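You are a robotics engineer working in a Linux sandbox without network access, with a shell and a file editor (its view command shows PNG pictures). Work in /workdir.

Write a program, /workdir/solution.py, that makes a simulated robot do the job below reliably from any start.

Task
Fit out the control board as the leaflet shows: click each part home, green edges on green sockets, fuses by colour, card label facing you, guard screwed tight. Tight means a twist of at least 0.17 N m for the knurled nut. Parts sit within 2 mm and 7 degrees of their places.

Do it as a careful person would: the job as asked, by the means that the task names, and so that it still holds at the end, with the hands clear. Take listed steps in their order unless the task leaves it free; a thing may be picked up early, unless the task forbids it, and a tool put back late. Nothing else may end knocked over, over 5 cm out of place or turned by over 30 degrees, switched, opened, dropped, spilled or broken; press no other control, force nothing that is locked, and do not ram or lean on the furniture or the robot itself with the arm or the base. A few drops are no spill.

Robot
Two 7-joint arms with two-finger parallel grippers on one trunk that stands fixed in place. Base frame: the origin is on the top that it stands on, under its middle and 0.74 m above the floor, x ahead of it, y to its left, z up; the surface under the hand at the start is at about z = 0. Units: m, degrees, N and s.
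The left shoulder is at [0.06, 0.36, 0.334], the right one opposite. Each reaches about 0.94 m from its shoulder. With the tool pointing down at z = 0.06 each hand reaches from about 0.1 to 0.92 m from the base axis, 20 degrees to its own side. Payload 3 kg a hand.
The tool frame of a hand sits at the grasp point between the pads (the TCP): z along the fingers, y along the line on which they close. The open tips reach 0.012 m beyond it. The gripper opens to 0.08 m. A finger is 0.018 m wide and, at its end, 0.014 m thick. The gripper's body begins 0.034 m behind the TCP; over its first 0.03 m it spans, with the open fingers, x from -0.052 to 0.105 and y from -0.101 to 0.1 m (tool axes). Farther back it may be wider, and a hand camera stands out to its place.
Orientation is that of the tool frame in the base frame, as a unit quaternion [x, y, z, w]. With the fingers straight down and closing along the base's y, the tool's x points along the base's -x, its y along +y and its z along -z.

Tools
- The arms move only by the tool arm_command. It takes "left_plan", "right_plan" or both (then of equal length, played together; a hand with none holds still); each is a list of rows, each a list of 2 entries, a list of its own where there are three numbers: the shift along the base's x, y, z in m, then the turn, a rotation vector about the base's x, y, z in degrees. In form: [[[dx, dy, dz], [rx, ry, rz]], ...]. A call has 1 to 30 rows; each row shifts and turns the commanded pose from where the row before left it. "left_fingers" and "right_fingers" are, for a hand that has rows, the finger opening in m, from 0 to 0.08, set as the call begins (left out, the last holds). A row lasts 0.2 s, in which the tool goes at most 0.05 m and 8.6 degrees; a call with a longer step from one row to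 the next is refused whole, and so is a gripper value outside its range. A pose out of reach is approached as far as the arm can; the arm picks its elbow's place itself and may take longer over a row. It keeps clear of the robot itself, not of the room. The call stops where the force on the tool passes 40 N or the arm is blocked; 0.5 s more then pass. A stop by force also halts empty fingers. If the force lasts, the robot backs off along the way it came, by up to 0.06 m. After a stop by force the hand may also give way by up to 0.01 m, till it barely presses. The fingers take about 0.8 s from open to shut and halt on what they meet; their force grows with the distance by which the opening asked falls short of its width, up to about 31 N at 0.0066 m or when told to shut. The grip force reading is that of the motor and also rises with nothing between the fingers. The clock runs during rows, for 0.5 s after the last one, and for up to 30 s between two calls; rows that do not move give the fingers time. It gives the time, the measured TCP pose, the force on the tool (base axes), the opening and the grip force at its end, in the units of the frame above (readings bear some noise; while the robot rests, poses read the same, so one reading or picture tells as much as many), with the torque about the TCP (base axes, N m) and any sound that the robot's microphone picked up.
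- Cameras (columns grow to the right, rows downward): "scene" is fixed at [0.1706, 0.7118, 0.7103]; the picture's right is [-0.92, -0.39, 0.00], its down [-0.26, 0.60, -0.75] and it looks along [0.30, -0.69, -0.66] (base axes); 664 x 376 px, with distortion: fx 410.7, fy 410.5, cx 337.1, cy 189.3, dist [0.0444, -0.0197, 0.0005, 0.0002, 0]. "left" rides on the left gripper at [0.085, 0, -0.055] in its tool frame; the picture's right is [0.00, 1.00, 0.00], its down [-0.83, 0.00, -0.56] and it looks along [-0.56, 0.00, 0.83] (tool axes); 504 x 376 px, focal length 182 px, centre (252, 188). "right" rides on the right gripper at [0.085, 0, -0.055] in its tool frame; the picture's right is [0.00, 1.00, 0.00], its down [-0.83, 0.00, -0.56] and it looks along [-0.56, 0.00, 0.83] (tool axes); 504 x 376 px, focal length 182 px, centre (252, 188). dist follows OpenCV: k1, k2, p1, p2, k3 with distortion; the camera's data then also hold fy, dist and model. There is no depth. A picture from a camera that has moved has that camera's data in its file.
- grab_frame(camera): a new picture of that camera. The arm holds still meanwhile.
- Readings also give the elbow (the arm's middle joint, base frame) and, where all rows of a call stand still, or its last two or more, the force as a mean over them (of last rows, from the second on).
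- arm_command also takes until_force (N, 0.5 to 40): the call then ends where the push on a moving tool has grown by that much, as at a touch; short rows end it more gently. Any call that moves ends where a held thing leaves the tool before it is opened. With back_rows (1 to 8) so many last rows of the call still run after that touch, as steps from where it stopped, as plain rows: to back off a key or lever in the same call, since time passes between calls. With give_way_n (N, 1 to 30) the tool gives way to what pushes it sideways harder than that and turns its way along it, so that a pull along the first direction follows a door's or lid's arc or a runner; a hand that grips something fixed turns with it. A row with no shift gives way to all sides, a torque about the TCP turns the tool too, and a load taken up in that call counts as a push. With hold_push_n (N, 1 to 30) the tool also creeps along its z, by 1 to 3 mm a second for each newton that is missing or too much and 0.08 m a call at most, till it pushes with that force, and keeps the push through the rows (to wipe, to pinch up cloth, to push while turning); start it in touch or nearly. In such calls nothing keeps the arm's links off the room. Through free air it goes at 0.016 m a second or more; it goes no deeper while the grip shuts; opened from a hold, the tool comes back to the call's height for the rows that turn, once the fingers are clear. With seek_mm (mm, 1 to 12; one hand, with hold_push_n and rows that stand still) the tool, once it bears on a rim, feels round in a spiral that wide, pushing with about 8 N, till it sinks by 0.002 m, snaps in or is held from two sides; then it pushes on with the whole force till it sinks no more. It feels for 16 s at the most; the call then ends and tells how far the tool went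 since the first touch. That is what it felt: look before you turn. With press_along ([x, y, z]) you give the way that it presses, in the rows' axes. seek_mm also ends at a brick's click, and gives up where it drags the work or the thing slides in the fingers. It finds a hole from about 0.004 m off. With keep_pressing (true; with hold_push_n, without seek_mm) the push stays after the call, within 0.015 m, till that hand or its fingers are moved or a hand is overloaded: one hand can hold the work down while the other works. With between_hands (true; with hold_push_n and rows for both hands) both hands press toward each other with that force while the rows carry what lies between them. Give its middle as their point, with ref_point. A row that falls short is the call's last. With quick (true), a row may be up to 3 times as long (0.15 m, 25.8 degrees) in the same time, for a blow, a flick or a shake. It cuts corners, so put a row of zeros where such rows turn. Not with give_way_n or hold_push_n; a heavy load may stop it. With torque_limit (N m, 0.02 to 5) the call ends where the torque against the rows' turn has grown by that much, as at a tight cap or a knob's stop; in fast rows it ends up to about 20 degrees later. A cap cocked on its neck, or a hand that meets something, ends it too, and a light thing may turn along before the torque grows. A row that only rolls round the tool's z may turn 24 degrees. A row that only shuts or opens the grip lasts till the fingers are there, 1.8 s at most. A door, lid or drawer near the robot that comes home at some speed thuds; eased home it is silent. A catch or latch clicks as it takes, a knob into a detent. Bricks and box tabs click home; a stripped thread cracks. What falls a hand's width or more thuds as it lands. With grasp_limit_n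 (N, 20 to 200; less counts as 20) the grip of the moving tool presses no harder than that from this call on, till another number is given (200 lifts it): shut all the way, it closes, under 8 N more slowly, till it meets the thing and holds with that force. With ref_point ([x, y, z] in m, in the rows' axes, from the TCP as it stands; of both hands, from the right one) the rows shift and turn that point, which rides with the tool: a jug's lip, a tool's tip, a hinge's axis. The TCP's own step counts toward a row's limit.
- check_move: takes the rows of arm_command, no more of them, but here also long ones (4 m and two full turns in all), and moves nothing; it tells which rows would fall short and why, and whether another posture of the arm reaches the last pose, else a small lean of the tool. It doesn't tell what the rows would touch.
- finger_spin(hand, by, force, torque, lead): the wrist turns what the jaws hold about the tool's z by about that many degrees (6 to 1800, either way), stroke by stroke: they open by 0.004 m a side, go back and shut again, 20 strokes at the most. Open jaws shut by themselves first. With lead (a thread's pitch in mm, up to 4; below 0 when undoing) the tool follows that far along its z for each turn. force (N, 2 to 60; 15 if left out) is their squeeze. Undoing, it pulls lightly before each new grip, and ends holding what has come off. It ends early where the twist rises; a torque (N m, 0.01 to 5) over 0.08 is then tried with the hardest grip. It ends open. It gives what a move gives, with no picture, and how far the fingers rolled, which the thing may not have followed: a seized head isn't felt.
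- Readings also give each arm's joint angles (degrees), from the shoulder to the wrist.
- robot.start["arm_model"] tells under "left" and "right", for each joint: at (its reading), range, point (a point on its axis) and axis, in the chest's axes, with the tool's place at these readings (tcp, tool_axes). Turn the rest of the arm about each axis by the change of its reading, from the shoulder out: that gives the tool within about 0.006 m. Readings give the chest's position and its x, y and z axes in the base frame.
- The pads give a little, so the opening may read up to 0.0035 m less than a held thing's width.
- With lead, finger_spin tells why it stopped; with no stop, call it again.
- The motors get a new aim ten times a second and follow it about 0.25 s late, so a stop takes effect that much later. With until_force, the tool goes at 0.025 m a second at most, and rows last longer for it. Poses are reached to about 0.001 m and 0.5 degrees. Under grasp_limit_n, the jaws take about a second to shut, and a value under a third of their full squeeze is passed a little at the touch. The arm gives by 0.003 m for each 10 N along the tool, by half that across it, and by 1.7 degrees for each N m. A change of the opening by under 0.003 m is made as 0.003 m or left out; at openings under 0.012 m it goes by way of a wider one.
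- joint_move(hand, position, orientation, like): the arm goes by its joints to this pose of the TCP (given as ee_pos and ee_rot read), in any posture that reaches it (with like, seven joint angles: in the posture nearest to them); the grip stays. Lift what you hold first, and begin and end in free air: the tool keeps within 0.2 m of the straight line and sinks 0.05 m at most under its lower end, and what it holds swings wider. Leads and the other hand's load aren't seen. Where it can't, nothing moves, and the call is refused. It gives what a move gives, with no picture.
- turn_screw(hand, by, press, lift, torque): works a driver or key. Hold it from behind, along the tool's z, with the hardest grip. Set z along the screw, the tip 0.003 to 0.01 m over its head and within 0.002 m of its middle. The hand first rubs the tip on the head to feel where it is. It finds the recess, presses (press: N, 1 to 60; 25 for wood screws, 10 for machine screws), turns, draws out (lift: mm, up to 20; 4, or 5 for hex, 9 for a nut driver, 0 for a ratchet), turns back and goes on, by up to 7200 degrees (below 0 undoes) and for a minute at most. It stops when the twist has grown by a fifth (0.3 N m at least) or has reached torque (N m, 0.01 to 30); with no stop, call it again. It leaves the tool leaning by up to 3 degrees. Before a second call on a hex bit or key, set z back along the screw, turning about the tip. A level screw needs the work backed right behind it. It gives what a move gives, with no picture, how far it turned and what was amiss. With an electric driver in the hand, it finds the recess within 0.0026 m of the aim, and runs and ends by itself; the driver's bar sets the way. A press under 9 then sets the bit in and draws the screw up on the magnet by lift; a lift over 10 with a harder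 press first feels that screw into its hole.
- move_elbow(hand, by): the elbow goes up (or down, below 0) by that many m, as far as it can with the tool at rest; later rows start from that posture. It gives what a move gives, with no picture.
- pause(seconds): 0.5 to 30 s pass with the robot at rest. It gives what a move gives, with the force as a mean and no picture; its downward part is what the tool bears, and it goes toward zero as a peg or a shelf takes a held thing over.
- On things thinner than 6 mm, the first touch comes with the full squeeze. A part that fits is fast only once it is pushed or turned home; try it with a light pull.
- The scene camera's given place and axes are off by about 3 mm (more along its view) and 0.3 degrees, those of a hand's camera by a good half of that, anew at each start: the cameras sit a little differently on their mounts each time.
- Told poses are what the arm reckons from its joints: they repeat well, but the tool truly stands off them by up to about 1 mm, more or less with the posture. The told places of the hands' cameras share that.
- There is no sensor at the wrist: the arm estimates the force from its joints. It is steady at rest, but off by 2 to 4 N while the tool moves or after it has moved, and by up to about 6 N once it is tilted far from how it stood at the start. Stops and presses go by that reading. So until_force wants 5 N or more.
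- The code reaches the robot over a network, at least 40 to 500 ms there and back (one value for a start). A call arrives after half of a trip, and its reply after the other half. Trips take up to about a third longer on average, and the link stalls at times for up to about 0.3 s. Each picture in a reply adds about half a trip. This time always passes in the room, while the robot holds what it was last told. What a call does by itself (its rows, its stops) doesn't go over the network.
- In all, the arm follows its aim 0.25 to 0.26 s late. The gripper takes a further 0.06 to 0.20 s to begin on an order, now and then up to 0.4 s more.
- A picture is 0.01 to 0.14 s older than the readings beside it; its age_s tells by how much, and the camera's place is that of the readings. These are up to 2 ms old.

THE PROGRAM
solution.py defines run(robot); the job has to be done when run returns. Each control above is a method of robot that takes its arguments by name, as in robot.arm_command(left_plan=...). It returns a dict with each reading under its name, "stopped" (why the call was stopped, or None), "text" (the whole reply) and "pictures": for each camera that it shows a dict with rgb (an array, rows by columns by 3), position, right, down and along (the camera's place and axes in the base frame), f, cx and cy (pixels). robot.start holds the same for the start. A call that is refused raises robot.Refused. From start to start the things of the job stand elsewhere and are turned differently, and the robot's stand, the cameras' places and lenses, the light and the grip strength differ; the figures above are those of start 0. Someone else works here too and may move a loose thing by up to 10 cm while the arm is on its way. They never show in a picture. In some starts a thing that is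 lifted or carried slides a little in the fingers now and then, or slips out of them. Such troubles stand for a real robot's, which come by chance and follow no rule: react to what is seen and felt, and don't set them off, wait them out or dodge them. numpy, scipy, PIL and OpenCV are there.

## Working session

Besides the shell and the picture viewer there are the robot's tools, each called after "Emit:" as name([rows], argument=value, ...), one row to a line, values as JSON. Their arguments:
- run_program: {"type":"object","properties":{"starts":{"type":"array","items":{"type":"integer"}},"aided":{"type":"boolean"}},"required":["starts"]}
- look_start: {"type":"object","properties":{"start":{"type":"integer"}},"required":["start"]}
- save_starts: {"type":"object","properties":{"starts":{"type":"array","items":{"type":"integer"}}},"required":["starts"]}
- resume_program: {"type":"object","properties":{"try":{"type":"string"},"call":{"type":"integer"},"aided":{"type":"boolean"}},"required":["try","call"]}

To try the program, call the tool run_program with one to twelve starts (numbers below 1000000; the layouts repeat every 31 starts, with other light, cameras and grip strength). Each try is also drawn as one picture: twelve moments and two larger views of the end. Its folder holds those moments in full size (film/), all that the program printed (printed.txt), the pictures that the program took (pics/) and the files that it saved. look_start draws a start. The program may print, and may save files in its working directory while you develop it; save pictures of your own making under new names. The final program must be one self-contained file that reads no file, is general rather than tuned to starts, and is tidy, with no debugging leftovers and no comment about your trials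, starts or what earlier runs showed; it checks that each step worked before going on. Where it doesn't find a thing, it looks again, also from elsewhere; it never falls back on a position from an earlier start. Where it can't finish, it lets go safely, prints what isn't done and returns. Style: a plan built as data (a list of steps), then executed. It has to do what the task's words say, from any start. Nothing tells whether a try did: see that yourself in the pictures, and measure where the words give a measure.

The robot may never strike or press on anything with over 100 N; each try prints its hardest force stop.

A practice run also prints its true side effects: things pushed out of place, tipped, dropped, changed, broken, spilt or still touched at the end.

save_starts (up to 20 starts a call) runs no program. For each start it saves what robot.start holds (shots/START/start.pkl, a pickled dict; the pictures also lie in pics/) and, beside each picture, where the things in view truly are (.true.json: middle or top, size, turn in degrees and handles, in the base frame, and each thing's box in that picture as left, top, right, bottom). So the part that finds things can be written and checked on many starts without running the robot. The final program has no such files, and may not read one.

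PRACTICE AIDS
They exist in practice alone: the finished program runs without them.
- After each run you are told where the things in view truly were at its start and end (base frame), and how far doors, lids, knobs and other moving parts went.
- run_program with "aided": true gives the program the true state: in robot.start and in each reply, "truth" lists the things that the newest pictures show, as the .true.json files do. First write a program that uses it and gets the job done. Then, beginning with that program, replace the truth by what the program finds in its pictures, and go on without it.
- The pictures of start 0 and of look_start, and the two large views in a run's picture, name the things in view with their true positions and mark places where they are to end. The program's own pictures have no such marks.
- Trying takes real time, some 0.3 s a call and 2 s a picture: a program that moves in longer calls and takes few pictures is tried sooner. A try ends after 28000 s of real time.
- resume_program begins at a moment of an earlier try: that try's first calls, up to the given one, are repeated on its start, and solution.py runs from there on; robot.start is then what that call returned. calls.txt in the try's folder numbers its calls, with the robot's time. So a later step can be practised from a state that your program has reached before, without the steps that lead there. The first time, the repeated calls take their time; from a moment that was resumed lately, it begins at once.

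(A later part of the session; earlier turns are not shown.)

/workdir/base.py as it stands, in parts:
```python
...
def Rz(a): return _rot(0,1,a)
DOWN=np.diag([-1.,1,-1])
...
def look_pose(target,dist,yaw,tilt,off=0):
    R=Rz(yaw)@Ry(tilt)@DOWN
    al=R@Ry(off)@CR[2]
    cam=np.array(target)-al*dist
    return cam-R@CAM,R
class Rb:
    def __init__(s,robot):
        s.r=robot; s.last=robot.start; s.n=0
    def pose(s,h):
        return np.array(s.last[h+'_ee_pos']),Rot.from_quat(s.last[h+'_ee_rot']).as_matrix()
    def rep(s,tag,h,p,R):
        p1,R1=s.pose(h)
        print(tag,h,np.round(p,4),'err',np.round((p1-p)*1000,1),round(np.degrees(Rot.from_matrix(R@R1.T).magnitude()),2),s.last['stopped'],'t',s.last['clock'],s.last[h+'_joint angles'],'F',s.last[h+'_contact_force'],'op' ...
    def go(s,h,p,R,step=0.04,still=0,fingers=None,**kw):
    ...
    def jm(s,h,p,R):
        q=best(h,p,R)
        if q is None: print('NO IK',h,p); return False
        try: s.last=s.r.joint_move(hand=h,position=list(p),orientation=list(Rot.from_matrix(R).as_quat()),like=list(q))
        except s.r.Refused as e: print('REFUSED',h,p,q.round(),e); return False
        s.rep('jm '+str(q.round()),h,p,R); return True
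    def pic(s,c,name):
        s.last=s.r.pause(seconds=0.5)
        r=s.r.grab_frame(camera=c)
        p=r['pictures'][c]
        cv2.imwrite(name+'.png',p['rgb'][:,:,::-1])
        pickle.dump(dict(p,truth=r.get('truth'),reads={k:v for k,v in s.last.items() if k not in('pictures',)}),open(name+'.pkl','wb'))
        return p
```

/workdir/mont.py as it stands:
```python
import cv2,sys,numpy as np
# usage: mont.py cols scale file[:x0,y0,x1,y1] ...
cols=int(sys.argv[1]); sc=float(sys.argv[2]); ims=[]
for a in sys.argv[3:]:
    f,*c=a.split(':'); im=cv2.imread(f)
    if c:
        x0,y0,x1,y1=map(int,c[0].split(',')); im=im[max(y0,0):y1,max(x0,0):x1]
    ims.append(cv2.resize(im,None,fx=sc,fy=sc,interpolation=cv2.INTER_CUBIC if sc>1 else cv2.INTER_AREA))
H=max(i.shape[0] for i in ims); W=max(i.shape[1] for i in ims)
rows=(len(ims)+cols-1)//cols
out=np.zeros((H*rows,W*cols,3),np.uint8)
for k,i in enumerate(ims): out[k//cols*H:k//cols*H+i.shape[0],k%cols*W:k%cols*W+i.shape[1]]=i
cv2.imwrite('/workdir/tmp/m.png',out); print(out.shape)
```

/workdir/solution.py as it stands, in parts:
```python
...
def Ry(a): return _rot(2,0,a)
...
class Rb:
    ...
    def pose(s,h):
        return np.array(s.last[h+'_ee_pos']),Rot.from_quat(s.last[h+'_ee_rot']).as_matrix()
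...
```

Emit:
run_program(starts=[2], aided=true)

```text
start 2: the program ran to its end; ended at 51 s after 44 calls; force stops 0; side effects: none; picture: runs/006_start2/film.png
truly, at the start (base frame, m): driver guard middle [0.509, -0.313, 0.005], turned -173.0 degrees; stepper driver middle [0.248, 0.232, 0.008], turned -112.0 degrees; stepper driver middle [0.13, -0.122, 0.008], turned -101.0 degrees; stepper driver middle [0.238, 0.29, 0.008], turned 33.0 degrees; stepper driver middle [0.458, 0.268, 0.008], turned 16.0 degrees; stepper driver middle [0.149, 0.214, 0.008], turned -139.0 degrees; fuse middle [0.368, -0.259, 0.002], turned -117.0 degrees; fuse middle [0.323, -0.207, 0.002], turned 125.0 degrees; wireless module middle [0.427, 0.214, 0.007], turned 22.0 degrees; memory card middle [0.276, -0.321, 0.021], turned -89.0 degrees; knurled nut middle [0.05, -0.167, 0.007], turned -49.0 degrees; knurled nut middle [0.226, -0.175, 0.007], turned 178.0 degrees; leaflet middle [0.639, 0.06, 0.133], turned -99.0 degrees; slot rack middle [0.276, -0.271, 0.009], turned -89.0 degrees
truly, at the end (base frame, m): driver guard middle [0.509, -0.313, 0.005], turned -173.0 degrees; stepper driver middle [0.248, 0.232, 0.008], turned -112.0 degrees; stepper driver middle [0.13, -0.122, 0.008], turned -101.0 degrees; stepper driver middle [0.238, 0.29, 0.008], turned 33.0 degrees; stepper driver middle [0.458, 0.268, 0.008], turned 16.0 degrees; stepper driver middle [0.149, 0.214, 0.008], turned -139.0 degrees; fuse middle [0.368, -0.259, 0.002], turned -117.0 degrees; fuse middle [0.323, -0.207, 0.002], turned 125.0 degrees; wireless module middle [0.427, 0.214, 0.007], turned 22.0 degrees; memory card middle [0.276, -0.321, 0.021], turned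 -89.0 degrees; knurled nut middle [0.05, -0.167, 0.007], turned -49.0 degrees; knurled nut middle [0.226, -0.175, 0.007], turned 178.0 degrees; slot rack middle [0.276, -0.271, 0.009], turned -89.0 degrees; cracked gear middle [0.3, 0.43, 0.012], turned -90.0 degrees; clamp knob middle [0.32, 0.568, 0.099], turned -90.0 degrees; new gear middle [0.32, 0.568, 0.072], turned -82.0 degrees

jm [ 49.   8.  12. 134. -11.  52. -21.] right [0.3    0.0357 0.1627] err [0.  0.3 0.2] 0.39 None t 24.4 [46.9, 8.0, 14.1, 134.2, -11.8, 52.0, -20.8] F [-0.6, -2.3, 0.9] op 0.08 0.1 []
go right [0.3    0.0357 0.1127] err [0.4 0.1 0.1] 0.44 None t 25.4 [47.0, 14.4, 13.3, 134.8, -14.7, 45.3, -17.6] F [-0.7, -2.8, 0.9] op 0.08 0.1 []
go right [0.3    0.0357 0.1627] err [-0.2 -0.3  0.1] 0.47 None t 27.8 [46.1, 7.6, 14.7, 134.8, -11.5, 51.2, -21.0] F [0.4, -3.8, 1.0] op 0.08 0.1 []
jm [ 44.  -3.  19. 150. -16.  34. -74.] right [0.2719 0.0112 0.1659] err [-0.3  0.2  0.2] 0.34 None t 29.9 [44.9, -2.9, 17.4, 150.3, -16.2, 33.9, -74.4] F [0.6, -1.7, 1.3] op 0.08 0.0 []
go right [0.2719 0.0112 0.1159] err [ 0.5 -0.  -0.3] 0.35 None t 30.9 [44.1, 5.7, 16.4, 149.9, -26.9, 27.1, -65.2] F [1.2, -1.4, 1.3] op 0.08 0.1 []
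go right [0.2719 0.0112 0.1659] err [-0.7 -0.3 -0.3] 0.31 None t 33.3 [44.1, -2.8, 18.3, 150.1, -16.3, 34.4, -74.0] F [-1.1, -2.7, -0.6] op 0.08 0.0 []
jm [ 46.  -5.   3. 155.  31.  29.  82.] right [ 0.3203 -0.0402  0.1627] err [ 0.1  0.1 -0.2] 0.15 None t 37.8 [39.7, -5.5, 9.9, 155.2, 32.2, 29.1, 81.3] F [0.5, -3.4, 0.4] op 0.08 0.1 []
go right [ 0.3203 -0.0402  0.1127] err [ 0.3 -0.2 -0.6] 0.15 None t 38.8 [40.4, 3.8, 10.8, 154.3, 39.7, 21.1, 74.0] F [0.4, -1.9, 0.5] op 0.08 0.0 []
go right [ 0.3203 -0.0402  0.1627] err [-0.2 -0.4  1.1] 0.44 None t 41.2 [39.5, -5.9, 10.1, 155.5, 33.0, 28.7, 80.7] F [-0.3, -1.9, 0.4] op 0.08 0.1 []
jm [ -7. -18.  66. 157.  47.  29. 107.] right [ 0.3    -0.0375  0.1659] err [-0.4 -0.6 -0.3] 0.22 None t 43.7 [-6.1, -17.1, 64.6, 157.7, 46.2, 29.0, 107.7] F [0.7, -1.8, 0.8] op 0.08 0.0 []
go right [ 0.3    -0.0375  0.1159] err [0.7 0.4 0. ] 0.32 None t 45.2 [-41.6, -13.1, 102.7, 156.0, 57.4, 21.0, 98.2] F [0.2, -1.9, 0.3] op 0.08 0.0 []
go right [ 0.3    -0.0375  0.1659] err [-0.4 -0.  -0.2] 0.22 None t 47.6 [-14.4, -23.7, 73.6, 156.4, 55.3, 34.3, 101.7] F [-0.7, -1.8, 3.1] op 0.08 0.1 []
46.34300756454468
REFUSED right [0.3047 0.3333 0.1478] [66. 45.  6. 79. -5. 56. 40.] it found no way there; nothing moved
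REFUSED right [0.1947 0.3567 0.1478] [ 73.  44.   8.  81.  -7.  56. -40.] it found no way there; nothing moved
REFUSED right [0.1713 0.2467 0.1478] [  70.   26.   10.  112.   -7.   42. -129.] it found no way there; nothing moved
jm [  8. -35.   2. 157.   1.  58.   9.] right [ 0.4 -0.3  0.3] err [-0.4  0.   0. ] 0.16 None t 51.0 [8.0, -34.8, 2.0, 156.8, 1.2, 58.0, 9.1] F [0.6, -2.4, 0.1] op 0.08 0.1 []
49.48592734336853
```

```bash
cd /workdir/runs/006_start2; head -5 printed.txt | cut -c1-260; python3 ../../mont.py 3 1 x_top.png x_b0.png x_b1.png x_b3.png x_b4.png x_b6.png
```

```text
jm [ 48. -18.   8. 143.   3.  55.  54.] left [0.3 0.  0.3] err [-0.6  0.4  0.2] 0.38 None t 1.6 [46.7, -18.1, 9.3, 142.9, 3.5, 54.8, 53.3] F [2.5, -2.4, -0.6] op 0.08 0.0 []
jm [  8. -35.   2. 157.   1.  58.   9.] left [0.4 0.3 0.3] err [-0.1  0.8  0.1] 0.16 None t 4.9 [7.9, -34.7, 1.9, 156.7, 1.3, 58.1, 8.7] F [1.6, -2.0, 0.0] op 0.08 0.1 []
jm [ 41. -28.   7. 160.   4.  48.  44.] right [ 0.3  -0.1   0.25] err [-0.1  0.  -0.1] 0.26 None t 7.4 [41.6, -28.2, 6.2, 159.9, 3.7, 48.1, 44.4] F [0.4, -1.6, 1.3] op 0.08 0.0 []
jm [ 35.  11.  10. 131.  18.  57.  32.] right [ 0.3562 -0.005   0.1542] err [ 0.2  0.1 -0.1] 0.18 None t 9.4 [37.8, 11.4, 6.8, 131.1, 19.0, 57.5, 31.8] F [0.7, -2.6, 0.6] op 0.08 0.1 []
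go right [ 0.3562 -0.005   0.1042] err [-0.9 -0.5 -0.7] 0.13 None t 10.4 [37.8, 17.6, 7.3, 131.6, 19.9, 50.7, 29.7] F [-1.0, -1.6, 0.1] op 0.08 0.1 []
(752, 1512, 3)
```

View /workdir/tmp/m.png

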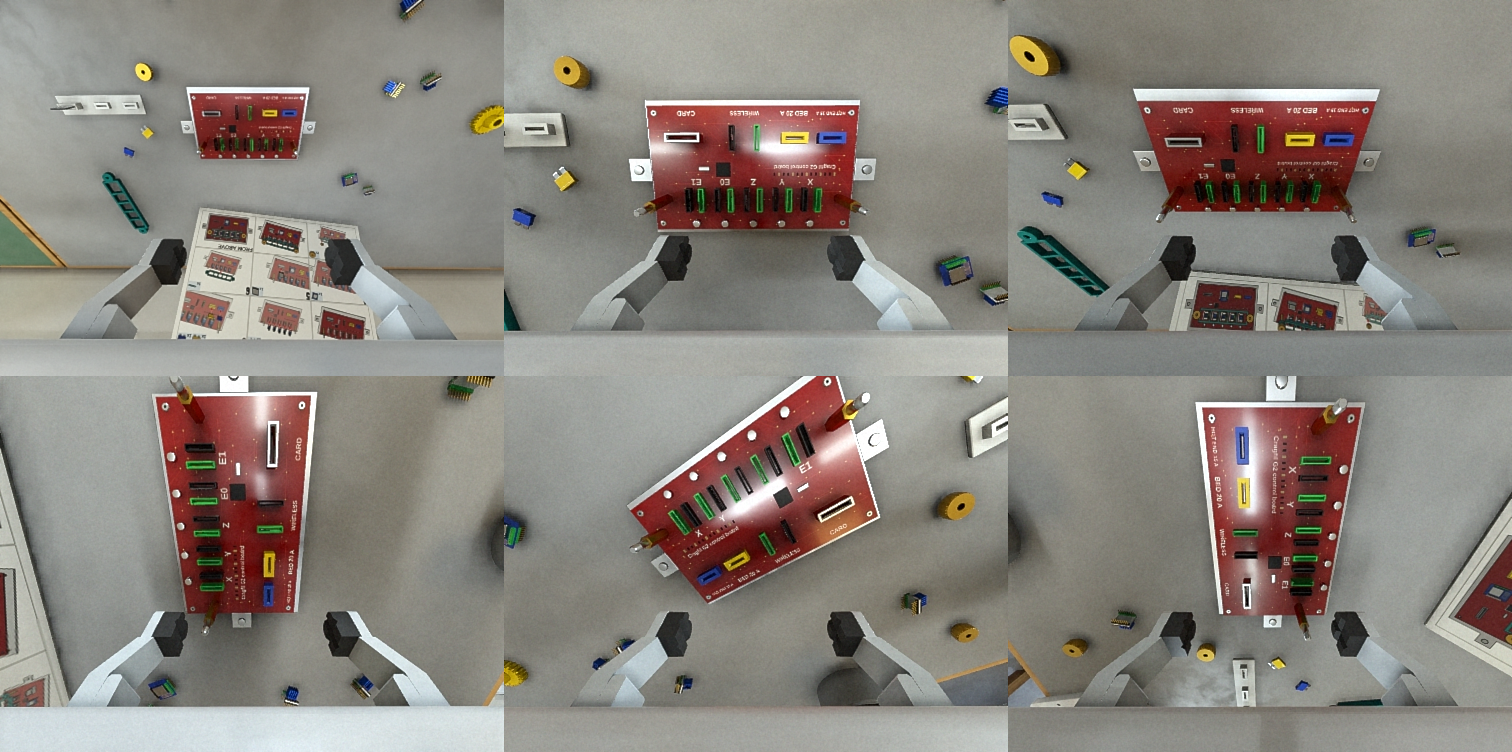

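```bash
cd /workdir; cat > meas.py <<'E'
from base import *
def load(f):
    d=pickle.load(open(f,'rb')); d['R']=np.array([d['right'],d['down'],d['along']]); u,s,vt=np.linalg.svd(d['R']); d['R']=u@vt; d['p']=np.array(d['position']); return d
def corr(d,x):
    e=dict(d); e['R']=Rot.from_rotvec(np.radians(x[3:6])).as_matrix()@d['R']; e['p']=d['p']+d['R'].T@(np.array(x[:3])*1e-3)
    if len(x)>6: e['f']=d['f']+x[6]
    return e
def proj(d,P):
    c=(P-d['p'])@d['R'].T; return np.stack([d['cx']+d['f']*c[...,0]/c[...,2],d['cy']+d['f']*c[...,1]/c[...,2]],-1)
def samp(d,P,im=None,off=-0.5):
    uv=(proj(d,P)+off).astype(np.float32); return cv2.remap(d['rgb'] if im is None else im,uv[...,0],uv[...,1],cv2.INTER_CUBIC)
def grid(c,yaw,xr,yr,z,res):
    # rows: +x at top; cols: +y at left
    X,Y=np.meshgrid(np.arange(xr[1],xr[0],-res),np.arange(yr[1],yr[0],-res),indexing='ij')
    return np.stack([X,Y,np.full_like(X,z)],-1)*1e-3@Rz(yaw).T+[c[0],c[1],0]
E
cat > tmp/a1.py <<'E'
import sys; sys.path.insert(0,'/workdir')
from meas import *
from scipy.optimize import least_squares
V=[load(f'runs/006_start2/x_b{i}.pkl') for i in range(7)]
c=(0.3,-0.005)
def feat(d,s):
    g=d['rgb'][:,:,1].astype(np.float32); return cv2.GaussianBlur(g,(0,0),s)-cv2.GaussianBlur(g,(0,0),s*3)
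G=lambda z: grid(c,0,(-70,70),(-110,110),z,0.5)
for z in range(6,22,2):
    I=np.array([samp(d,G(z),feat(d,1.5)) for d in V]); print(z,np.abs(I-I.mean(0)).mean())
cv2.imwrite('tmp/m.png',np.vstack([np.hstack([samp(d,G(12)) for d in V[i:i+3]]) for i in (0,3)])[:,:,::-1])
E
python3 tmp/a1.py
```

```text
6 9.352761
8 9.168469
10 9.007018
12 8.892809
14 8.855373
16 8.909345
18 9.02913
20 9.202903
```

View /workdir/tmp/m.png

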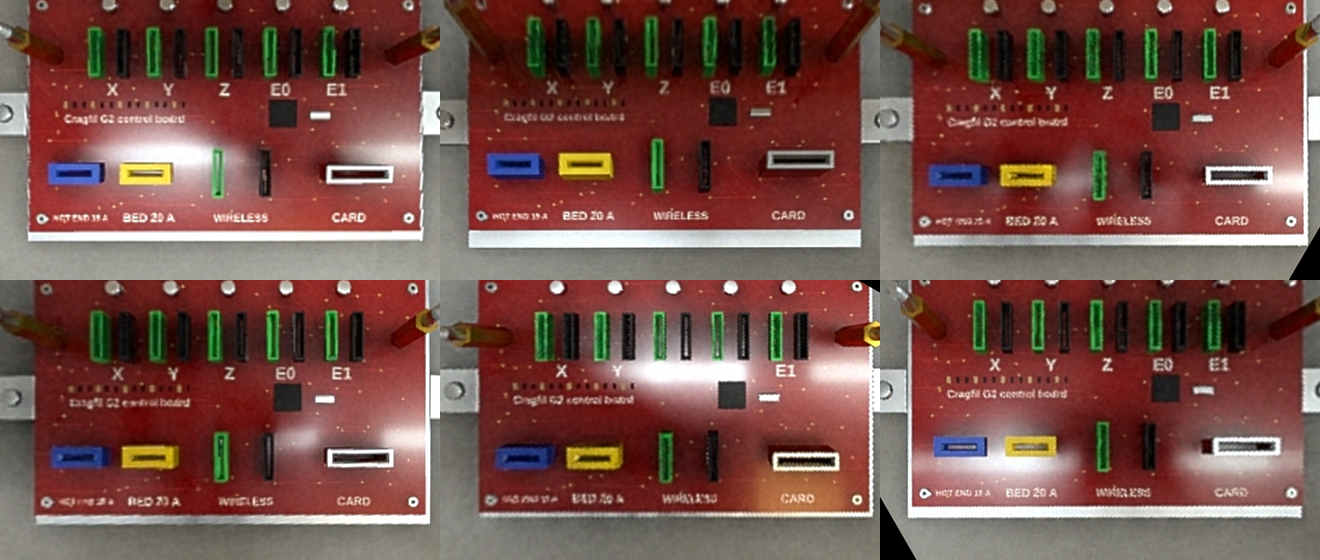

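```bash
cd /workdir; python3 - <<'E'
s=open('base.py').read()
s=s.replace("class Rb:","import builtins\n_LOG=[]\ndef print(*a):\n    with open('log.txt','a') as f: builtins.print(*a,file=f)\nclass Rb:")
open('rb.py','w').write(s)
E
cat rb.py > solution.py; cat >> solution.py <<'E'
def run(robot):
    b=Rb(robot)
    T=robot.start['truth']
    def th(n,i=0): return [t for t in T if t['name']==n][i]
    def views(h,name,c,ys,d=0.075,off=30,tilt=0):
        for k,y in enumerate(ys):
            p,R=look_pose(c,d,y,tilt,off)
            if b.jm(h,p+[0,0,0.1],R):
                b.go(h,p,R); b.pic(h,f'x_{name}{k}'); b.go(h,p+[0,0,0.1],R)
    b.jm('right',[0.3,-0.6,0.35],Rz(-45)@DOWN)
    h='left'
    b.jm(h,[0.3,0.0,0.3],DOWN)
    views(h,'d',th('stepper driver',1)['centre'],(-11,-101,-56),0.072)
    views(h,'e',th('stepper driver',1)['centre'],(-11,-101),0.09,10,15)
    views(h,'f',th('fuse',0)['centre'],(-117,-27),0.075)
    views(h,'g',th('fuse',1)['centre'],(35,),0.075)
    views(h,'c',th('memory card')['centre'],(0,-30),0.095,-5)
    views(h,'n',th('knurled nut',1)['centre'],(-90,),0.085,15)
    b.jm(h,[0.3,0.0,0.3],DOWN)
    b.jm(h,[0.3,0.6,0.35],Rz(45)@DOWN)
    h='right'
    b.jm(h,[0.35,0.1,0.25],DOWN)
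    views(h,'w',th('wireless module')['centre'],(112,202),0.08,25)
    views(h,'x',th('wireless module')['centre'],(22,),0.1,0)
    views(h,'y',th('stepper driver',2)['centre'],(33,123),0.072)
    b.jm(h,[0.35,-0.2,0.25],DOWN)
    views(h,'u',th('driver guard')['centre'],(-83,97),0.11,10,10)
    views(h,'v',np.array(th('driver guard')['centre'])+[-0.07,-0.01,0],(-83,),0.075)
E
```

```text
(no output)
```

Emit:
run_program(starts=[2], aided=true)

```text
start 2: the program ran to its end; ended at 104 s after 77 calls; force stops 2, the hardest at 110 N; side effects: none; picture: runs/007_start2/film.png
truly, at the start (base frame, m): driver guard middle [0.509, -0.313, 0.005], turned -173.0 degrees; stepper driver middle [0.248, 0.232, 0.008], turned -112.0 degrees; stepper driver middle [0.13, -0.122, 0.008], turned -101.0 degrees; stepper driver middle [0.238, 0.29, 0.008], turned 33.0 degrees; stepper driver middle [0.458, 0.268, 0.008], turned 16.0 degrees; stepper driver middle [0.149, 0.214, 0.008], turned -139.0 degrees; fuse middle [0.368, -0.259, 0.002], turned -117.0 degrees; fuse middle [0.323, -0.207, 0.002], turned 125.0 degrees; wireless module middle [0.427, 0.214, 0.007], turned 22.0 degrees; memory card middle [0.276, -0.321, 0.021], turned -89.0 degrees; knurled nut middle [0.05, -0.167, 0.007], turned -49.0 degrees; knurled nut middle [0.226, -0.175, 0.007], turned 178.0 degrees; leaflet middle [0.639, 0.06, 0.133], turned -99.0 degrees; slot rack middle [0.276, -0.271, 0.009], turned -89.0 degrees
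truly, at the end (base frame, m): driver guard middle [0.509, -0.313, 0.005], turned -173.0 degrees; stepper driver middle [0.248, 0.232, 0.008], turned -112.0 degrees; stepper driver middle [0.13, -0.122, 0.008], turned -101.0 degrees; stepper driver middle [0.238, 0.29, 0.008], turned 33.0 degrees; stepper driver middle [0.458, 0.268, 0.008], turned 16.0 degrees; stepper driver middle [0.149, 0.214, 0.008], turned -139.0 degrees; fuse middle [0.368, -0.259, 0.002], turned -117.0 degrees; fuse middle [0.323, -0.207, 0.002], turned 125.0 degrees; wireless module middle [0.427, 0.214, 0.007], turned 22.0 degrees; memory card middle [0.271, -0.322, 0.021], turned -90.0 degrees; knurled nut middle [0.05, -0.167, 0.007], turned -49.0 degrees; knurled nut middle [0.226, -0.175, 0.007], turned 178.0 degrees; slot rack middle [0.272, -0.272, 0.009], turned -90.0 degrees; clamp knob middle [0.32, 0.568, 0.099], turned -90.0 degrees; gear guard middle [0.32, 0.589, 0.088], turned -90.0 degrees; new gear middle [0.32, 0.568, 0.072], turned -82.0 degrees
```

```bash
cd /workdir/runs/007_start2; grep -n -v " None t " log.txt | cut -c1-420; ls *.png | tr '\n' ' '; python3 - <<'E'
import sys; sys.path.insert(0,'/workdir')
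from meas import *
import glob
C={'d':[0.13,-0.122,0.008],'e':[0.13,-0.122,0.008],'f':[0.368,-0.259,0.002],'g':[0.323,-0.207,0.002],'c':[0.276,-0.321,0.021],'n':[0.226,-0.175,0.007],'w':[0.427,0.214,0.007],'x':[0.427,0.214,0.007],'y':[0.238,0.29,0.008]}
T=[]
for f in sorted(glob.glob('x_*.pkl')):
    if f[2] not in C: continue
    d=load(f); u,v=proj(d,np.array(C[f[2]]))
    im=cv2.warpAffine(d['rgb'],np.array([[3,0,150-3*u],[0,3,150-3*v]]),(300,300),flags=cv2.INTER_CUBIC)
    cv2.putText(im,f[2:4],(3,15),0,0.5,(255,255,0)); T.append(im)
while len(T)%5: T.append(T[0]*0)
cv2.imwrite('/workdir/tmp/m.png',np.vstack([np.hstack(T[i:i+5]) for i in range(0,len(T),5)])[:,:,::-1])
E
```

```text
6:REFUSED left [ 0.1148 -0.2003  0.1248] [ 71.  21.  13. 125.  -8.  35. -11.] it found no way there; nothing moved
8:go left [ 0.1746 -0.1881  0.0248] err [0.4 2.1 1.3] 0.73 stopped in row 3 (left hand): the force on the tool passed its limit at 40 N (the readings are from after the stop); the commanded pose is now the measured one t 12.1 [69.6, 33.7, 7.6, 122.8, -10.9, 24.7, 30.0] F [1.7, -3.2, 1.4] op 0.08 0.1 ['stops so far: 1, the hardest at 40 N', 'stopped in row 3 (left hand): the force on the tool passed its limit at 40 N 
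13:REFUSED left [ 0.1198 -0.1745  0.1217] [ 74.  24.  11. 118. -10.  54.  -9.] it found no way there; nothing moved
21:go left [ 0.3881 -0.1614  0.0218] err [-0.2  0.6  5.9] 0.86 stopped in row 3 (left hand): the force on the tool passed its limit at 110 N (the readings are from after the stop); the commanded pose is now the measured one t 37.4 [53.2, 39.6, 4.5, 110.0, -5.8, 31.3, 97.0] F [1.3, -2.2, 2.0] op 0.08 0.0 ['stops so far: 2, the hardest at 110 N', 'stopped in row 3 (left hand): the force on the tool passed its limit at 
23:REFUSED left [ 0.301  -0.321   0.1396] [65. 43.  8. 83. -7. 54. 74.] it found no way there; nothing moved
24:REFUSED left [ 0.2976 -0.3335  0.1396] [66. 45.  7. 79. -6. 55. 44.] it found no way there; nothing moved
40:REFUSED right [0.3049 0.3334 0.1248] [65. 47.  7. 79. -7. 54. 41.] it found no way there; nothing moved
41:REFUSED right [0.1946 0.3569 0.1248] [ 73.  46.   8.  81.  -7.  54. -40.] it found no way there; nothing moved
film.png x_d0.png x_d2.png x_e0.png x_f0.png x_f1.png x_g0.png x_n0.png x_u0.png x_u1.png x_v0.png x_w0.png x_w1.png x_x0.png 
```

View /workdir/tmp/m.png

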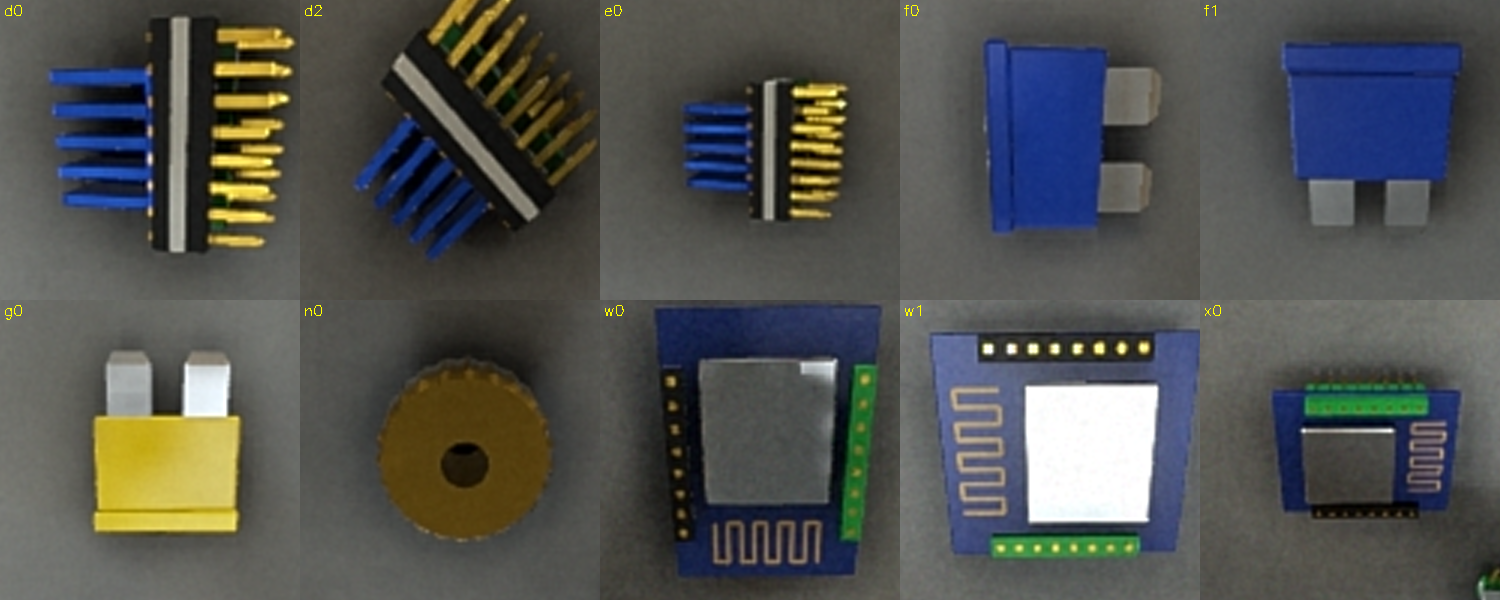

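```bash
cd /workdir/runs/007_start2; grep -E "^(jm|REF)" log.txt | cut -c1-150 | sed 's/err.*None//'; cd /workdir; cat rb.py > solution.py; cat >> solution.py <<'E'
def run(robot):
    b=Rb(robot)
    def chk(h,p,R):
        p0,R0=b.pose(h); d=np.array(p)-p0; rv=Rot.from_matrix(R@R0.T).as_rotvec(degrees=True)
        t=time.time(); r=robot.check_move(**{h+'_plan':[[list(d/10),list(rv/10)]]*10}); print('CHK',p,time.time()-t,{k:v for k,v in r.items() if k!='text'},r['text'])
    b.jm('right',[0.3,-0.6,0.35],Rz(-45)@DOWN)
    h='left'
    b.jm(h,[0.3,0.0,0.3],DOWN)
    chk(h,[0.301,-0.321,0.14],DOWN)
    chk(h,[0.115,-0.2,0.125],Rz(-101)@DOWN)
    chk(h,[0.05,-0.167,0.02],Rz(-60)@DOWN)
    chk(h,[0.05,0.08,0.02],Rz(-90)@DOWN)
    chk(h,[0.05,0.08,0.02],Rz(0)@DOWN)
    b.jm(h,[0.301,-0.321,0.14],DOWN)
    b.jm('right',[0.0,-0.75,0.35],Rz(-90)@DOWN)
    chk(h,[0.301,-0.321,0.14],DOWN)
    b.jm(h,[0.301,-0.321,0.14],DOWN)
    b.jm(h,[0.115,-0.2,0.125],Rz(-101)@DOWN)
    b.jm(h,[0.2,0.0,0.2],Rz(180)@DOWN); b.pic(h,'x_m0')
    b.jm(h,[0.2,0.0,0.2],Rz(180)@Ry(-30)@DOWN); b.pic(h,'x_m1')
    b.jm(h,[0.12,0.17,0.12],Rz(-110)@Ry(-30)@DOWN); b.pic(h,'x_m2')
E
```

```text
jm [-38. -39.  -7. 152.  -4.  67.   4.] right [ 0.3  -0.6   0.35]  t 1.5 [-37.9, -39.4, -6.4, 152.2, -4.2, 66.9, 4.1] F 
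jm [ 48. -18.   8. 143.   3.  55.  54.] left [0.3 0.  0.3]  t 3.1 [46.6, -18.1, 9.4, 142.9, 3.5, 54.9, 53.2] F [1.0, -2.
jm [ 63.  15.  10. 134.  -5.  31.  66.] left [ 0.2083 -0.1372  0.1248]  t 4.9 [62.0, 15.4, 10.9, 133.7, -5.2, 31.4, 66.2
REFUSED left [ 0.1148 -0.2003  0.1248] [ 71.  21.  13. 125.  -8.  35. -11.] it found no way there; nothing moved
jm [ 67.  21.  11. 125.  -7.  35.  27.] left [ 0.1746 -0.1881  0.1248]  t 10.6 [67.6, 20.5, 10.5, 125.4, -6.7, 34.4, 26.
jm [ 57.  17.  16. 131.  13.  41.  51.] left [ 0.1825 -0.1322  0.1217]  t 16.1 [57.1, 17.1, 16.0, 130.7, 13.0, 40.8, 51.
REFUSED left [ 0.1198 -0.1745  0.1217] [ 74.  24.  11. 118. -10.  54.  -9.] it found no way there; nothing moved
jm [ 64.  49.   6.  76.  -5.  55. -46.] left [ 0.3319 -0.3298  0.1218]  t 23.1 [64.4, 48.9, 5.7, 76.0, -5.2, 55.5, -46.1
jm [57. 52.  5. 70. -4. 58. 35.] left [ 0.4388 -0.2951  0.1218]  t 29.8 [56.7, 52.1, 4.8, 70.2, -4.3, 57.8, 35.0] F [0.7
jm [ 52.  28.   6. 113.  -5.  39.  96.] left [ 0.3881 -0.1614  0.1218]  t 36.0 [51.7, 28.1, 6.3, 112.8, -4.3, 39.3, 95.4] F
REFUSED left [ 0.301  -0.321   0.1396] [65. 43.  8. 83. -7. 54. 74.] it found no way there; nothing moved
REFUSED left [ 0.2976 -0.3335  0.1396] [66. 45.  7. 79. -6. 55. 44.] it found no way there; nothing moved
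jm [ 65.  27.  10. 113.  -7.  40. -11.] left [ 0.226  -0.232   0.1323]  t 43.7 [63.4, 27.3, 11.3, 112.9, -7.9, 40.6, -10.6]
jm [ 48. -18.   8. 143.   3.  55.  54.] left [0.3 0.  0.3]  t 49.8 [47.3, -18.0, 8.6, 142.9, 3.5, 54.8, 53.7] F [0.7, -2
jm [-38. -39.  -7. 152.  -4.  67.   4.] left [0.3  0.6  0.35]  t 53.0 [-36.9, -39.1, -7.2, 151.9, -4.9, 67.3, 4.3] F [1.
jm [ 43.   5.  15. 125.  -2.  50.  59.] right [0.35 0.1  0.25]  t 56.2 [35.5, 5.2, 22.6, 125.4, -2.6, 49.7, 59.9] F [1.1
jm [ 57.  45.   6.  82.  -6.  53. -47.] right [0.3999 0.281  0.131 ]  t 59.5 [55.8, 44.8, 8.1, 82.2, -7.1, 53.5, -46.2] 
jm [  54.   28.    8.  111.   -6.   41. -137.] right [0.36   0.1869 0.131 ]  t 66.2 [54.0, 28.3, 7.6, 110.9, -5.6, 41.0,
jm [51. 41.  6. 89. -5. 51. 37.] right [0.4537 0.2248 0.1347]  t 74.9 [51.6, 40.7, 5.4, 88.7, -4.3, 51.0, 36.5] F [-0.8,
REFUSED right [0.3049 0.3334 0.1248] [65. 47.  7. 79. -7. 54. 41.] it found no way there; nothing moved
REFUSED right [0.1946 0.3569 0.1248] [ 73.  46.   8.  81.  -7.  54. -40.] it found no way there; nothing moved
jm [ 16. -34.  14. 163.  10.  50.  21.] right [ 0.35 -0.2   0.25]  t 81.9 [15.8, -33.7, 14.1, 163.4, 10.2, 49.8, 20.8] F
jm [ -2.   5.   1. 145.  18.  33.  66.] right [ 0.5147 -0.3598  0.1427]  t 84.0 [-2.5, 5.0, 0.8, 144.4, 18.0, 33.6, 66.3
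jm [ 17.   5.  -4. 145. -18.  33. -68.] right [ 0.5033 -0.2662  0.1427]  t 91.7 [10.7, 4.6, 2.8, 145.1, -19.0, 32.9, -67
jm [ -2.  -1.  -4. 158.  -0.  23.  77.] right [ 0.4487 -0.4019  0.1248]  t 99.7 [6.5, -1.3, -12.9, 158.0, -0.5, 23.5, 77
```

Emit:
run_program(starts=[2])

```text
start 2: the program ran to its end; ended at 18 s after 21 calls; force stops 0; side effects: none; picture: runs/008_start2/film.png
truly, at the start (base frame, m): driver guard middle [0.509, -0.313, 0.005], turned -173.0 degrees; stepper driver middle [0.248, 0.232, 0.008], turned -112.0 degrees; stepper driver middle [0.13, -0.122, 0.008], turned -101.0 degrees; stepper driver middle [0.238, 0.29, 0.008], turned 33.0 degrees; stepper driver middle [0.458, 0.268, 0.008], turned 16.0 degrees; stepper driver middle [0.149, 0.214, 0.008], turned -139.0 degrees; fuse middle [0.368, -0.259, 0.002], turned -117.0 degrees; fuse middle [0.323, -0.207, 0.002], turned 125.0 degrees; wireless module middle [0.427, 0.214, 0.007], turned 22.0 degrees; memory card middle [0.276, -0.321, 0.021], turned -89.0 degrees; knurled nut middle [0.05, -0.167, 0.007], turned -49.0 degrees; knurled nut middle [0.226, -0.175, 0.007], turned 178.0 degrees; leaflet middle [0.639, 0.06, 0.133], turned -99.0 degrees; slot rack middle [0.276, -0.271, 0.009], turned -89.0 degrees
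truly, at the end (base frame, m): driver guard middle [0.509, -0.313, 0.005], turned -173.0 degrees; stepper driver middle [0.248, 0.232, 0.008], turned -112.0 degrees; stepper driver middle [0.13, -0.122, 0.008], turned -101.0 degrees; stepper driver middle [0.238, 0.29, 0.008], turned 33.0 degrees; stepper driver middle [0.149, 0.214, 0.008], turned -139.0 degrees; fuse middle [0.368, -0.259, 0.002], turned -117.0 degrees; fuse middle [0.323, -0.207, 0.002], turned 125.0 degrees; memory card middle [0.276, -0.321, 0.021], turned -89.0 degrees; knurled nut middle [0.05, -0.167, 0.007], turned -49.0 degrees; knurled nut middle [0.226, -0.175, 0.007], turned 178.0 degrees; slot rack middle [0.276, -0.271, 0.009], turned -89.0 degrees; ring gear middle [0.185, -0.9, 0.008], turned -90.0 degrees
```

```bash
cd /workdir/runs/008_start2; cut -c1-700 log.txt | sed 's/err.*None//; s/F \[.*//'
```

```text
jm [-38. -39.  -7. 152.  -4.  67.   4.] right [ 0.3  -0.6   0.35]  t 1.4 [-37.8, -39.4, -6.6, 152.1, -4.2, 67.0, 3.7] 
jm [ 48. -18.   8. 143.   3.  55.  54.] left [0.3 0.  0.3]  t 3.1 [46.7, -18.0, 9.3, 142.8, 3.5, 54.9, 53.2] 
CHK [0.301, -0.321, 0.14] 0.3497345447540283 {'stopped': None, 'every row is in reach': '', 'pictures': {}} every row is in reach
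CHK [0.115, -0.2, 0.125] 0.5158970355987549 {'stopped': None, 'left hand would fall short': 'row 9, 10 (row 9: the arm would meet the other arm; short by 0.004 m and 1.0 degrees; no clear posture reaches the last pose from here; it does with the tool turned by [-12.0, -8.0, 0.0] degrees about the base axes)', 'pictures': {}} left hand would fall short: row 9, 10 (row 9: the arm would meet the other arm; short by 0.004 m and 1.0 degrees; no clear posture reaches the last pose from here; it does with the tool turned by [-12.0, -8.0, 0.0] degrees about the base axes)
CHK [0.05, -0.167, 0.02] 0.4152698516845703 {'stopped': None, 'every row is in reach': '', 'pictures': {}} every row is in reach
CHK [0.05, 0.08, 0.02] 0.1473093032836914 {'stopped': None, 'every row is in reach': '', 'pictures': {}} every row is in reach
CHK [0.05, 0.08, 0.02] 0.46370434761047363 {'stopped': None, 'left hand would fall short': "row 10 (row 10: the arm would meet the robot's body; short by 0.017 m and 0.0 degrees; no clear posture reaches the last pose from here)", 'pictures': {}} left hand would fall short: row 10 (row 10: the arm would meet the robot's body; short by 0.017 m and 0.0 degrees; no clear posture reaches the last pose from here)
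REFUSED left [0.301, -0.321, 0.14] [65. 43.  8. 83. -7. 54. 74.] it found no way there; nothing moved
jm [-82. -29. -15. 144.  -8.  64.  -2.] right [ 0.   -0.75  0.35]  t 6.1 [-80.7, -28.9, -16.4, 143.6, -8.8, 64.7, -1.5] 
CHK [0.301, -0.321, 0.14] 0.5626094341278076 {'stopped': None, 'every row is in reach': '', 'pictures': {}} every row is in reach
REFUSED left [0.301, -0.321, 0.14] [65. 43.  8. 83. -7. 54. 74.] it found no way there; nothing moved
jm [ 71.  21.  13. 125.  -8.  35. -11.] left [ 0.115 -0.2    0.125]  t 8.7 [69.1, 21.4, 15.1, 124.6, -10.0, 35.3, -9.7] 
jm [  60.  -15.    9.  157.    4.   38. -114.] left [0.2 0.  0.2]  t 11.9 [61.8, -15.1, 7.4, 157.5, 3.2, 37.4, -113.6] 
jm [  46.   -6.   13.  147.   31.   60. -142.] left [0.2 0.  0.2]  t 14.7 [45.9, -6.2, 12.9, 146.3, 30.8, 60.8, -142.0] 
REFUSED left [0.12, 0.17, 0.12] [ -70.   28.   91.  174. -161.   -6.   72.] it found no way there; nothing moved
```

```bash
cd /workdir; cat > tmp/a2.py <<'E'
import sys; sys.path.insert(0,'/workdir')
from meas import *
from scipy.optimize import least_squares
V=[load(f'runs/006_start2/x_b{i}.pkl') for i in range(7)]
c=(0.3,-0.005)
def feat(d,s):
    g=d['rgb'][:,:,1].astype(np.float32); f=cv2.GaussianBlur(g,(0,0),s)-cv2.GaussianBlur(g,(0,0),s*3)
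    return f/np.sqrt(cv2.GaussianBlur(f*f,(0,0),6)+25)
G0=grid(c,0,(-70,70),(-110,110),0,0.5)
m=np.zeros(G0.shape[:2],bool)
m[208:226,30:420]=1; m[98:126,60:200]=1; m[82:98,100:345]=1
P=G0[m]; P=P[:len(P)//100*100].reshape(100,-1,3)
x=np.zeros(9); x[8]=12
for s in (3,2,1.2,0.7):
    F=[feat(d,s) for d in V]
    def res(x):
        I=np.array([samp(corr(d,np.r_[x[:6],0]),P+[0,0,x[8]*1e-3],f) for d,f in zip(V,F)])
        return np.r_[(I-I.mean(0)).ravel(),x[:3]*2,x[3:6]*20]
    def jac(x): return np.stack([(res(x+e*h)-res(x-e*h))/(2*h) for e,h in zip(np.eye(9),[.3,.3,.3,.1,.1,.1,1,1,.3])],1)
    r=least_squares(res,x,jac,max_nfev=15); x=r.x; print(s,x,r.cost)
W=[corr(d,x[:6]) for d in V]
np.save('tmp/corr_r2.npy',x[:6])
# per view shifts on the plane
F=[feat(d,0.7) for d in V]; I=np.array([samp(d,P+[0,0,x[8]*1e-3],f) for d,f in zip(W,F)]); M=I.mean(0)
for d,f in zip(W,F):
    res=lambda y:(samp(d,P+[0,0,x[8]*1e-3]+y*1e-3,f)-M).ravel()
    print(least_squares(res,np.zeros(3),lambda y:np.stack([(res(y+e*.2)-res(y-e*.2))/.4 for e in np.eye(3)],1)).x)
def var(z,xr,yr):
    I=np.array([samp(d,grid(c,0,xr,yr,z,0.5)).astype(float) for d in W]); return np.abs(I-np.median(I,0)).mean()
for n,xr,yr in (('drv',(30,57),(-70,70)),('fuse',(-24,-10),(20,90)),('wl',(-30,-4),(-28,6)),('card',(-24,-10),(-88,-50)),('chip',(5,22),(-42,-24)),('cap',(62,72),(-70,70))):
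    zs=np.arange(10,32,0.5); v=[var(z,xr,yr) for z in zs]; print(n,zs[np.argmin(v)])
I=np.array([samp(d,grid(c,0,(-50,80),(-105,100),21.5,0.15)) for d in W])
im=np.median(I,0).astype(np.uint8)
for v in range(-100,101,10):
    u=int((100-v)/0.15); cv2.line(im,(u,0),(u,8),(255,255,0)); cv2.putText(im,str(v),(u-10,22),0,0.4,(255,255,0))
for v in range(-50,81,10):
    u=int((80-v)/0.15); cv2.line(im,(0,u),(8,u),(255,255,0)); cv2.putText(im,str(v),(10,u+4),0,0.4,(255,255,0))
cv2.imwrite('tmp/m.png',im[:,:,::-1])
E
python3 tmp/a2.py
```

```text
3 [-2.1252  1.4062 -5.9808  0.0728  0.1094 -0.2421 -1.1889  0.     14.3072] 7198.200428010499
2 [ -1.9958   1.3843  -5.7129   0.045    0.1619  -0.1403 -16.947    0.      13.9588] 4659.929137586141
1.2 [ -2.1423   1.1372  -6.112    0.1496   0.0904  -0.0242 -16.947    0.      13.8981] 3524.887981922873
0.7 [ -2.1875   1.2077  -6.2249   0.1333   0.0633   0.0324 -16.947    0.      13.9739] 5312.6588967836215
[-0.0224  0.0207 -0.0151]
[ 0.0765  0.1706 -0.0657]
[ 0.0041 -0.0824  0.1002]
[-0.0536  0.0279 -0.0628]
[ 0.0712 -0.0407 -0.0493]
[ 0.0358 -0.2116  0.0965]
[-0.1133  0.1183  0.0248]
drv 22.5
fuse 23.0
wl 22.0
card 28.0
chip 14.0
cap 19.0
```

View /workdir/tmp/m.png

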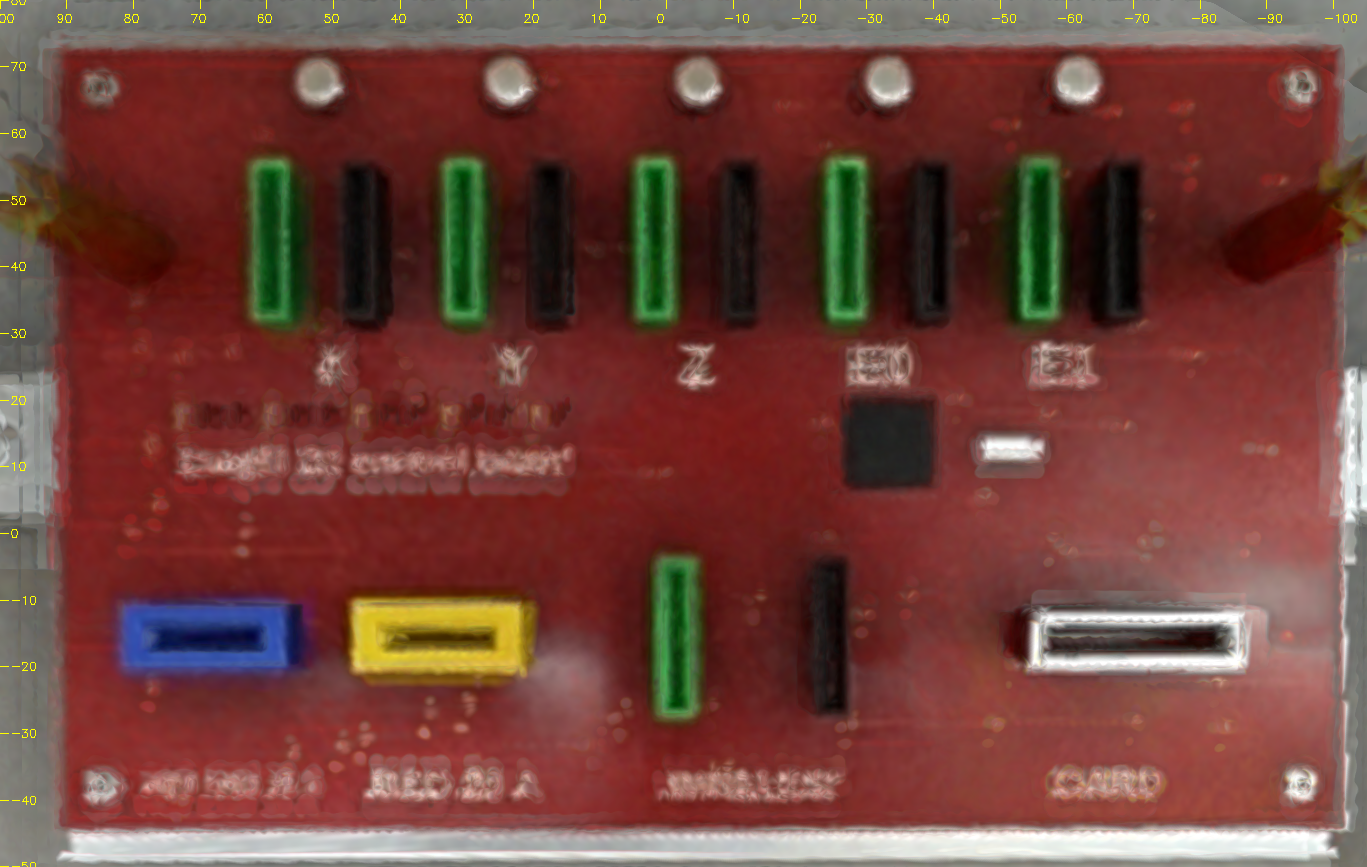

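```bash
cd /workdir; cat > tmp/a3.py <<'E'
import sys; sys.path.insert(0,'/workdir')
from meas import *
V=[corr(load(f'runs/006_start2/x_b{i}.pkl'),np.load('tmp/corr_r2.npy')) for i in range(7)]
T=[]
for d in V:
  for y0 in (0.080,):
    c=np.array([0.3438,y0,0]); n=d['p']-c; n[2]=0; n/=np.linalg.norm(n); t=np.cross([0,0,1],n)
    Z,U=np.meshgrid(np.arange(85,0,-0.15),np.arange(-14,14,0.15),indexing='ij')
    im=samp(d,c+U[...,None]*t*1e-3+Z[...,None]*np.array([0,0,1e-3]))
    for z in range(0,85,10): v=int((85-z)/.15); cv2.line(im,(0,v),(8,v),(255,255,0)); cv2.putText(im,str(z),(10,v+4),0,0.4,(255,255,0))
    cv2.line(im,(93,0),(93,10),(255,255,0))
    T.append(im)
cv2.imwrite('tmp/m0.png',np.hstack(T)[:,:,::-1])
E
python3 tmp/a3.py; python3 mont.py 3 1 runs/007_start2/x_u0.png runs/007_start2/x_v0.png runs/008_start2/x_m0.png; python3 -c "
import cv2,numpy as np
a=cv2.imread('tmp/m0.png');b=cv2.imread('tmp/m.png');a=np.pad(a,((0,0),(0,b.shape[1]-a.shape[1]),(0,0)));cv2.imwrite('tmp/m.png',np.vstack([a,b]))"
```

```text
(376, 1512, 3)
```

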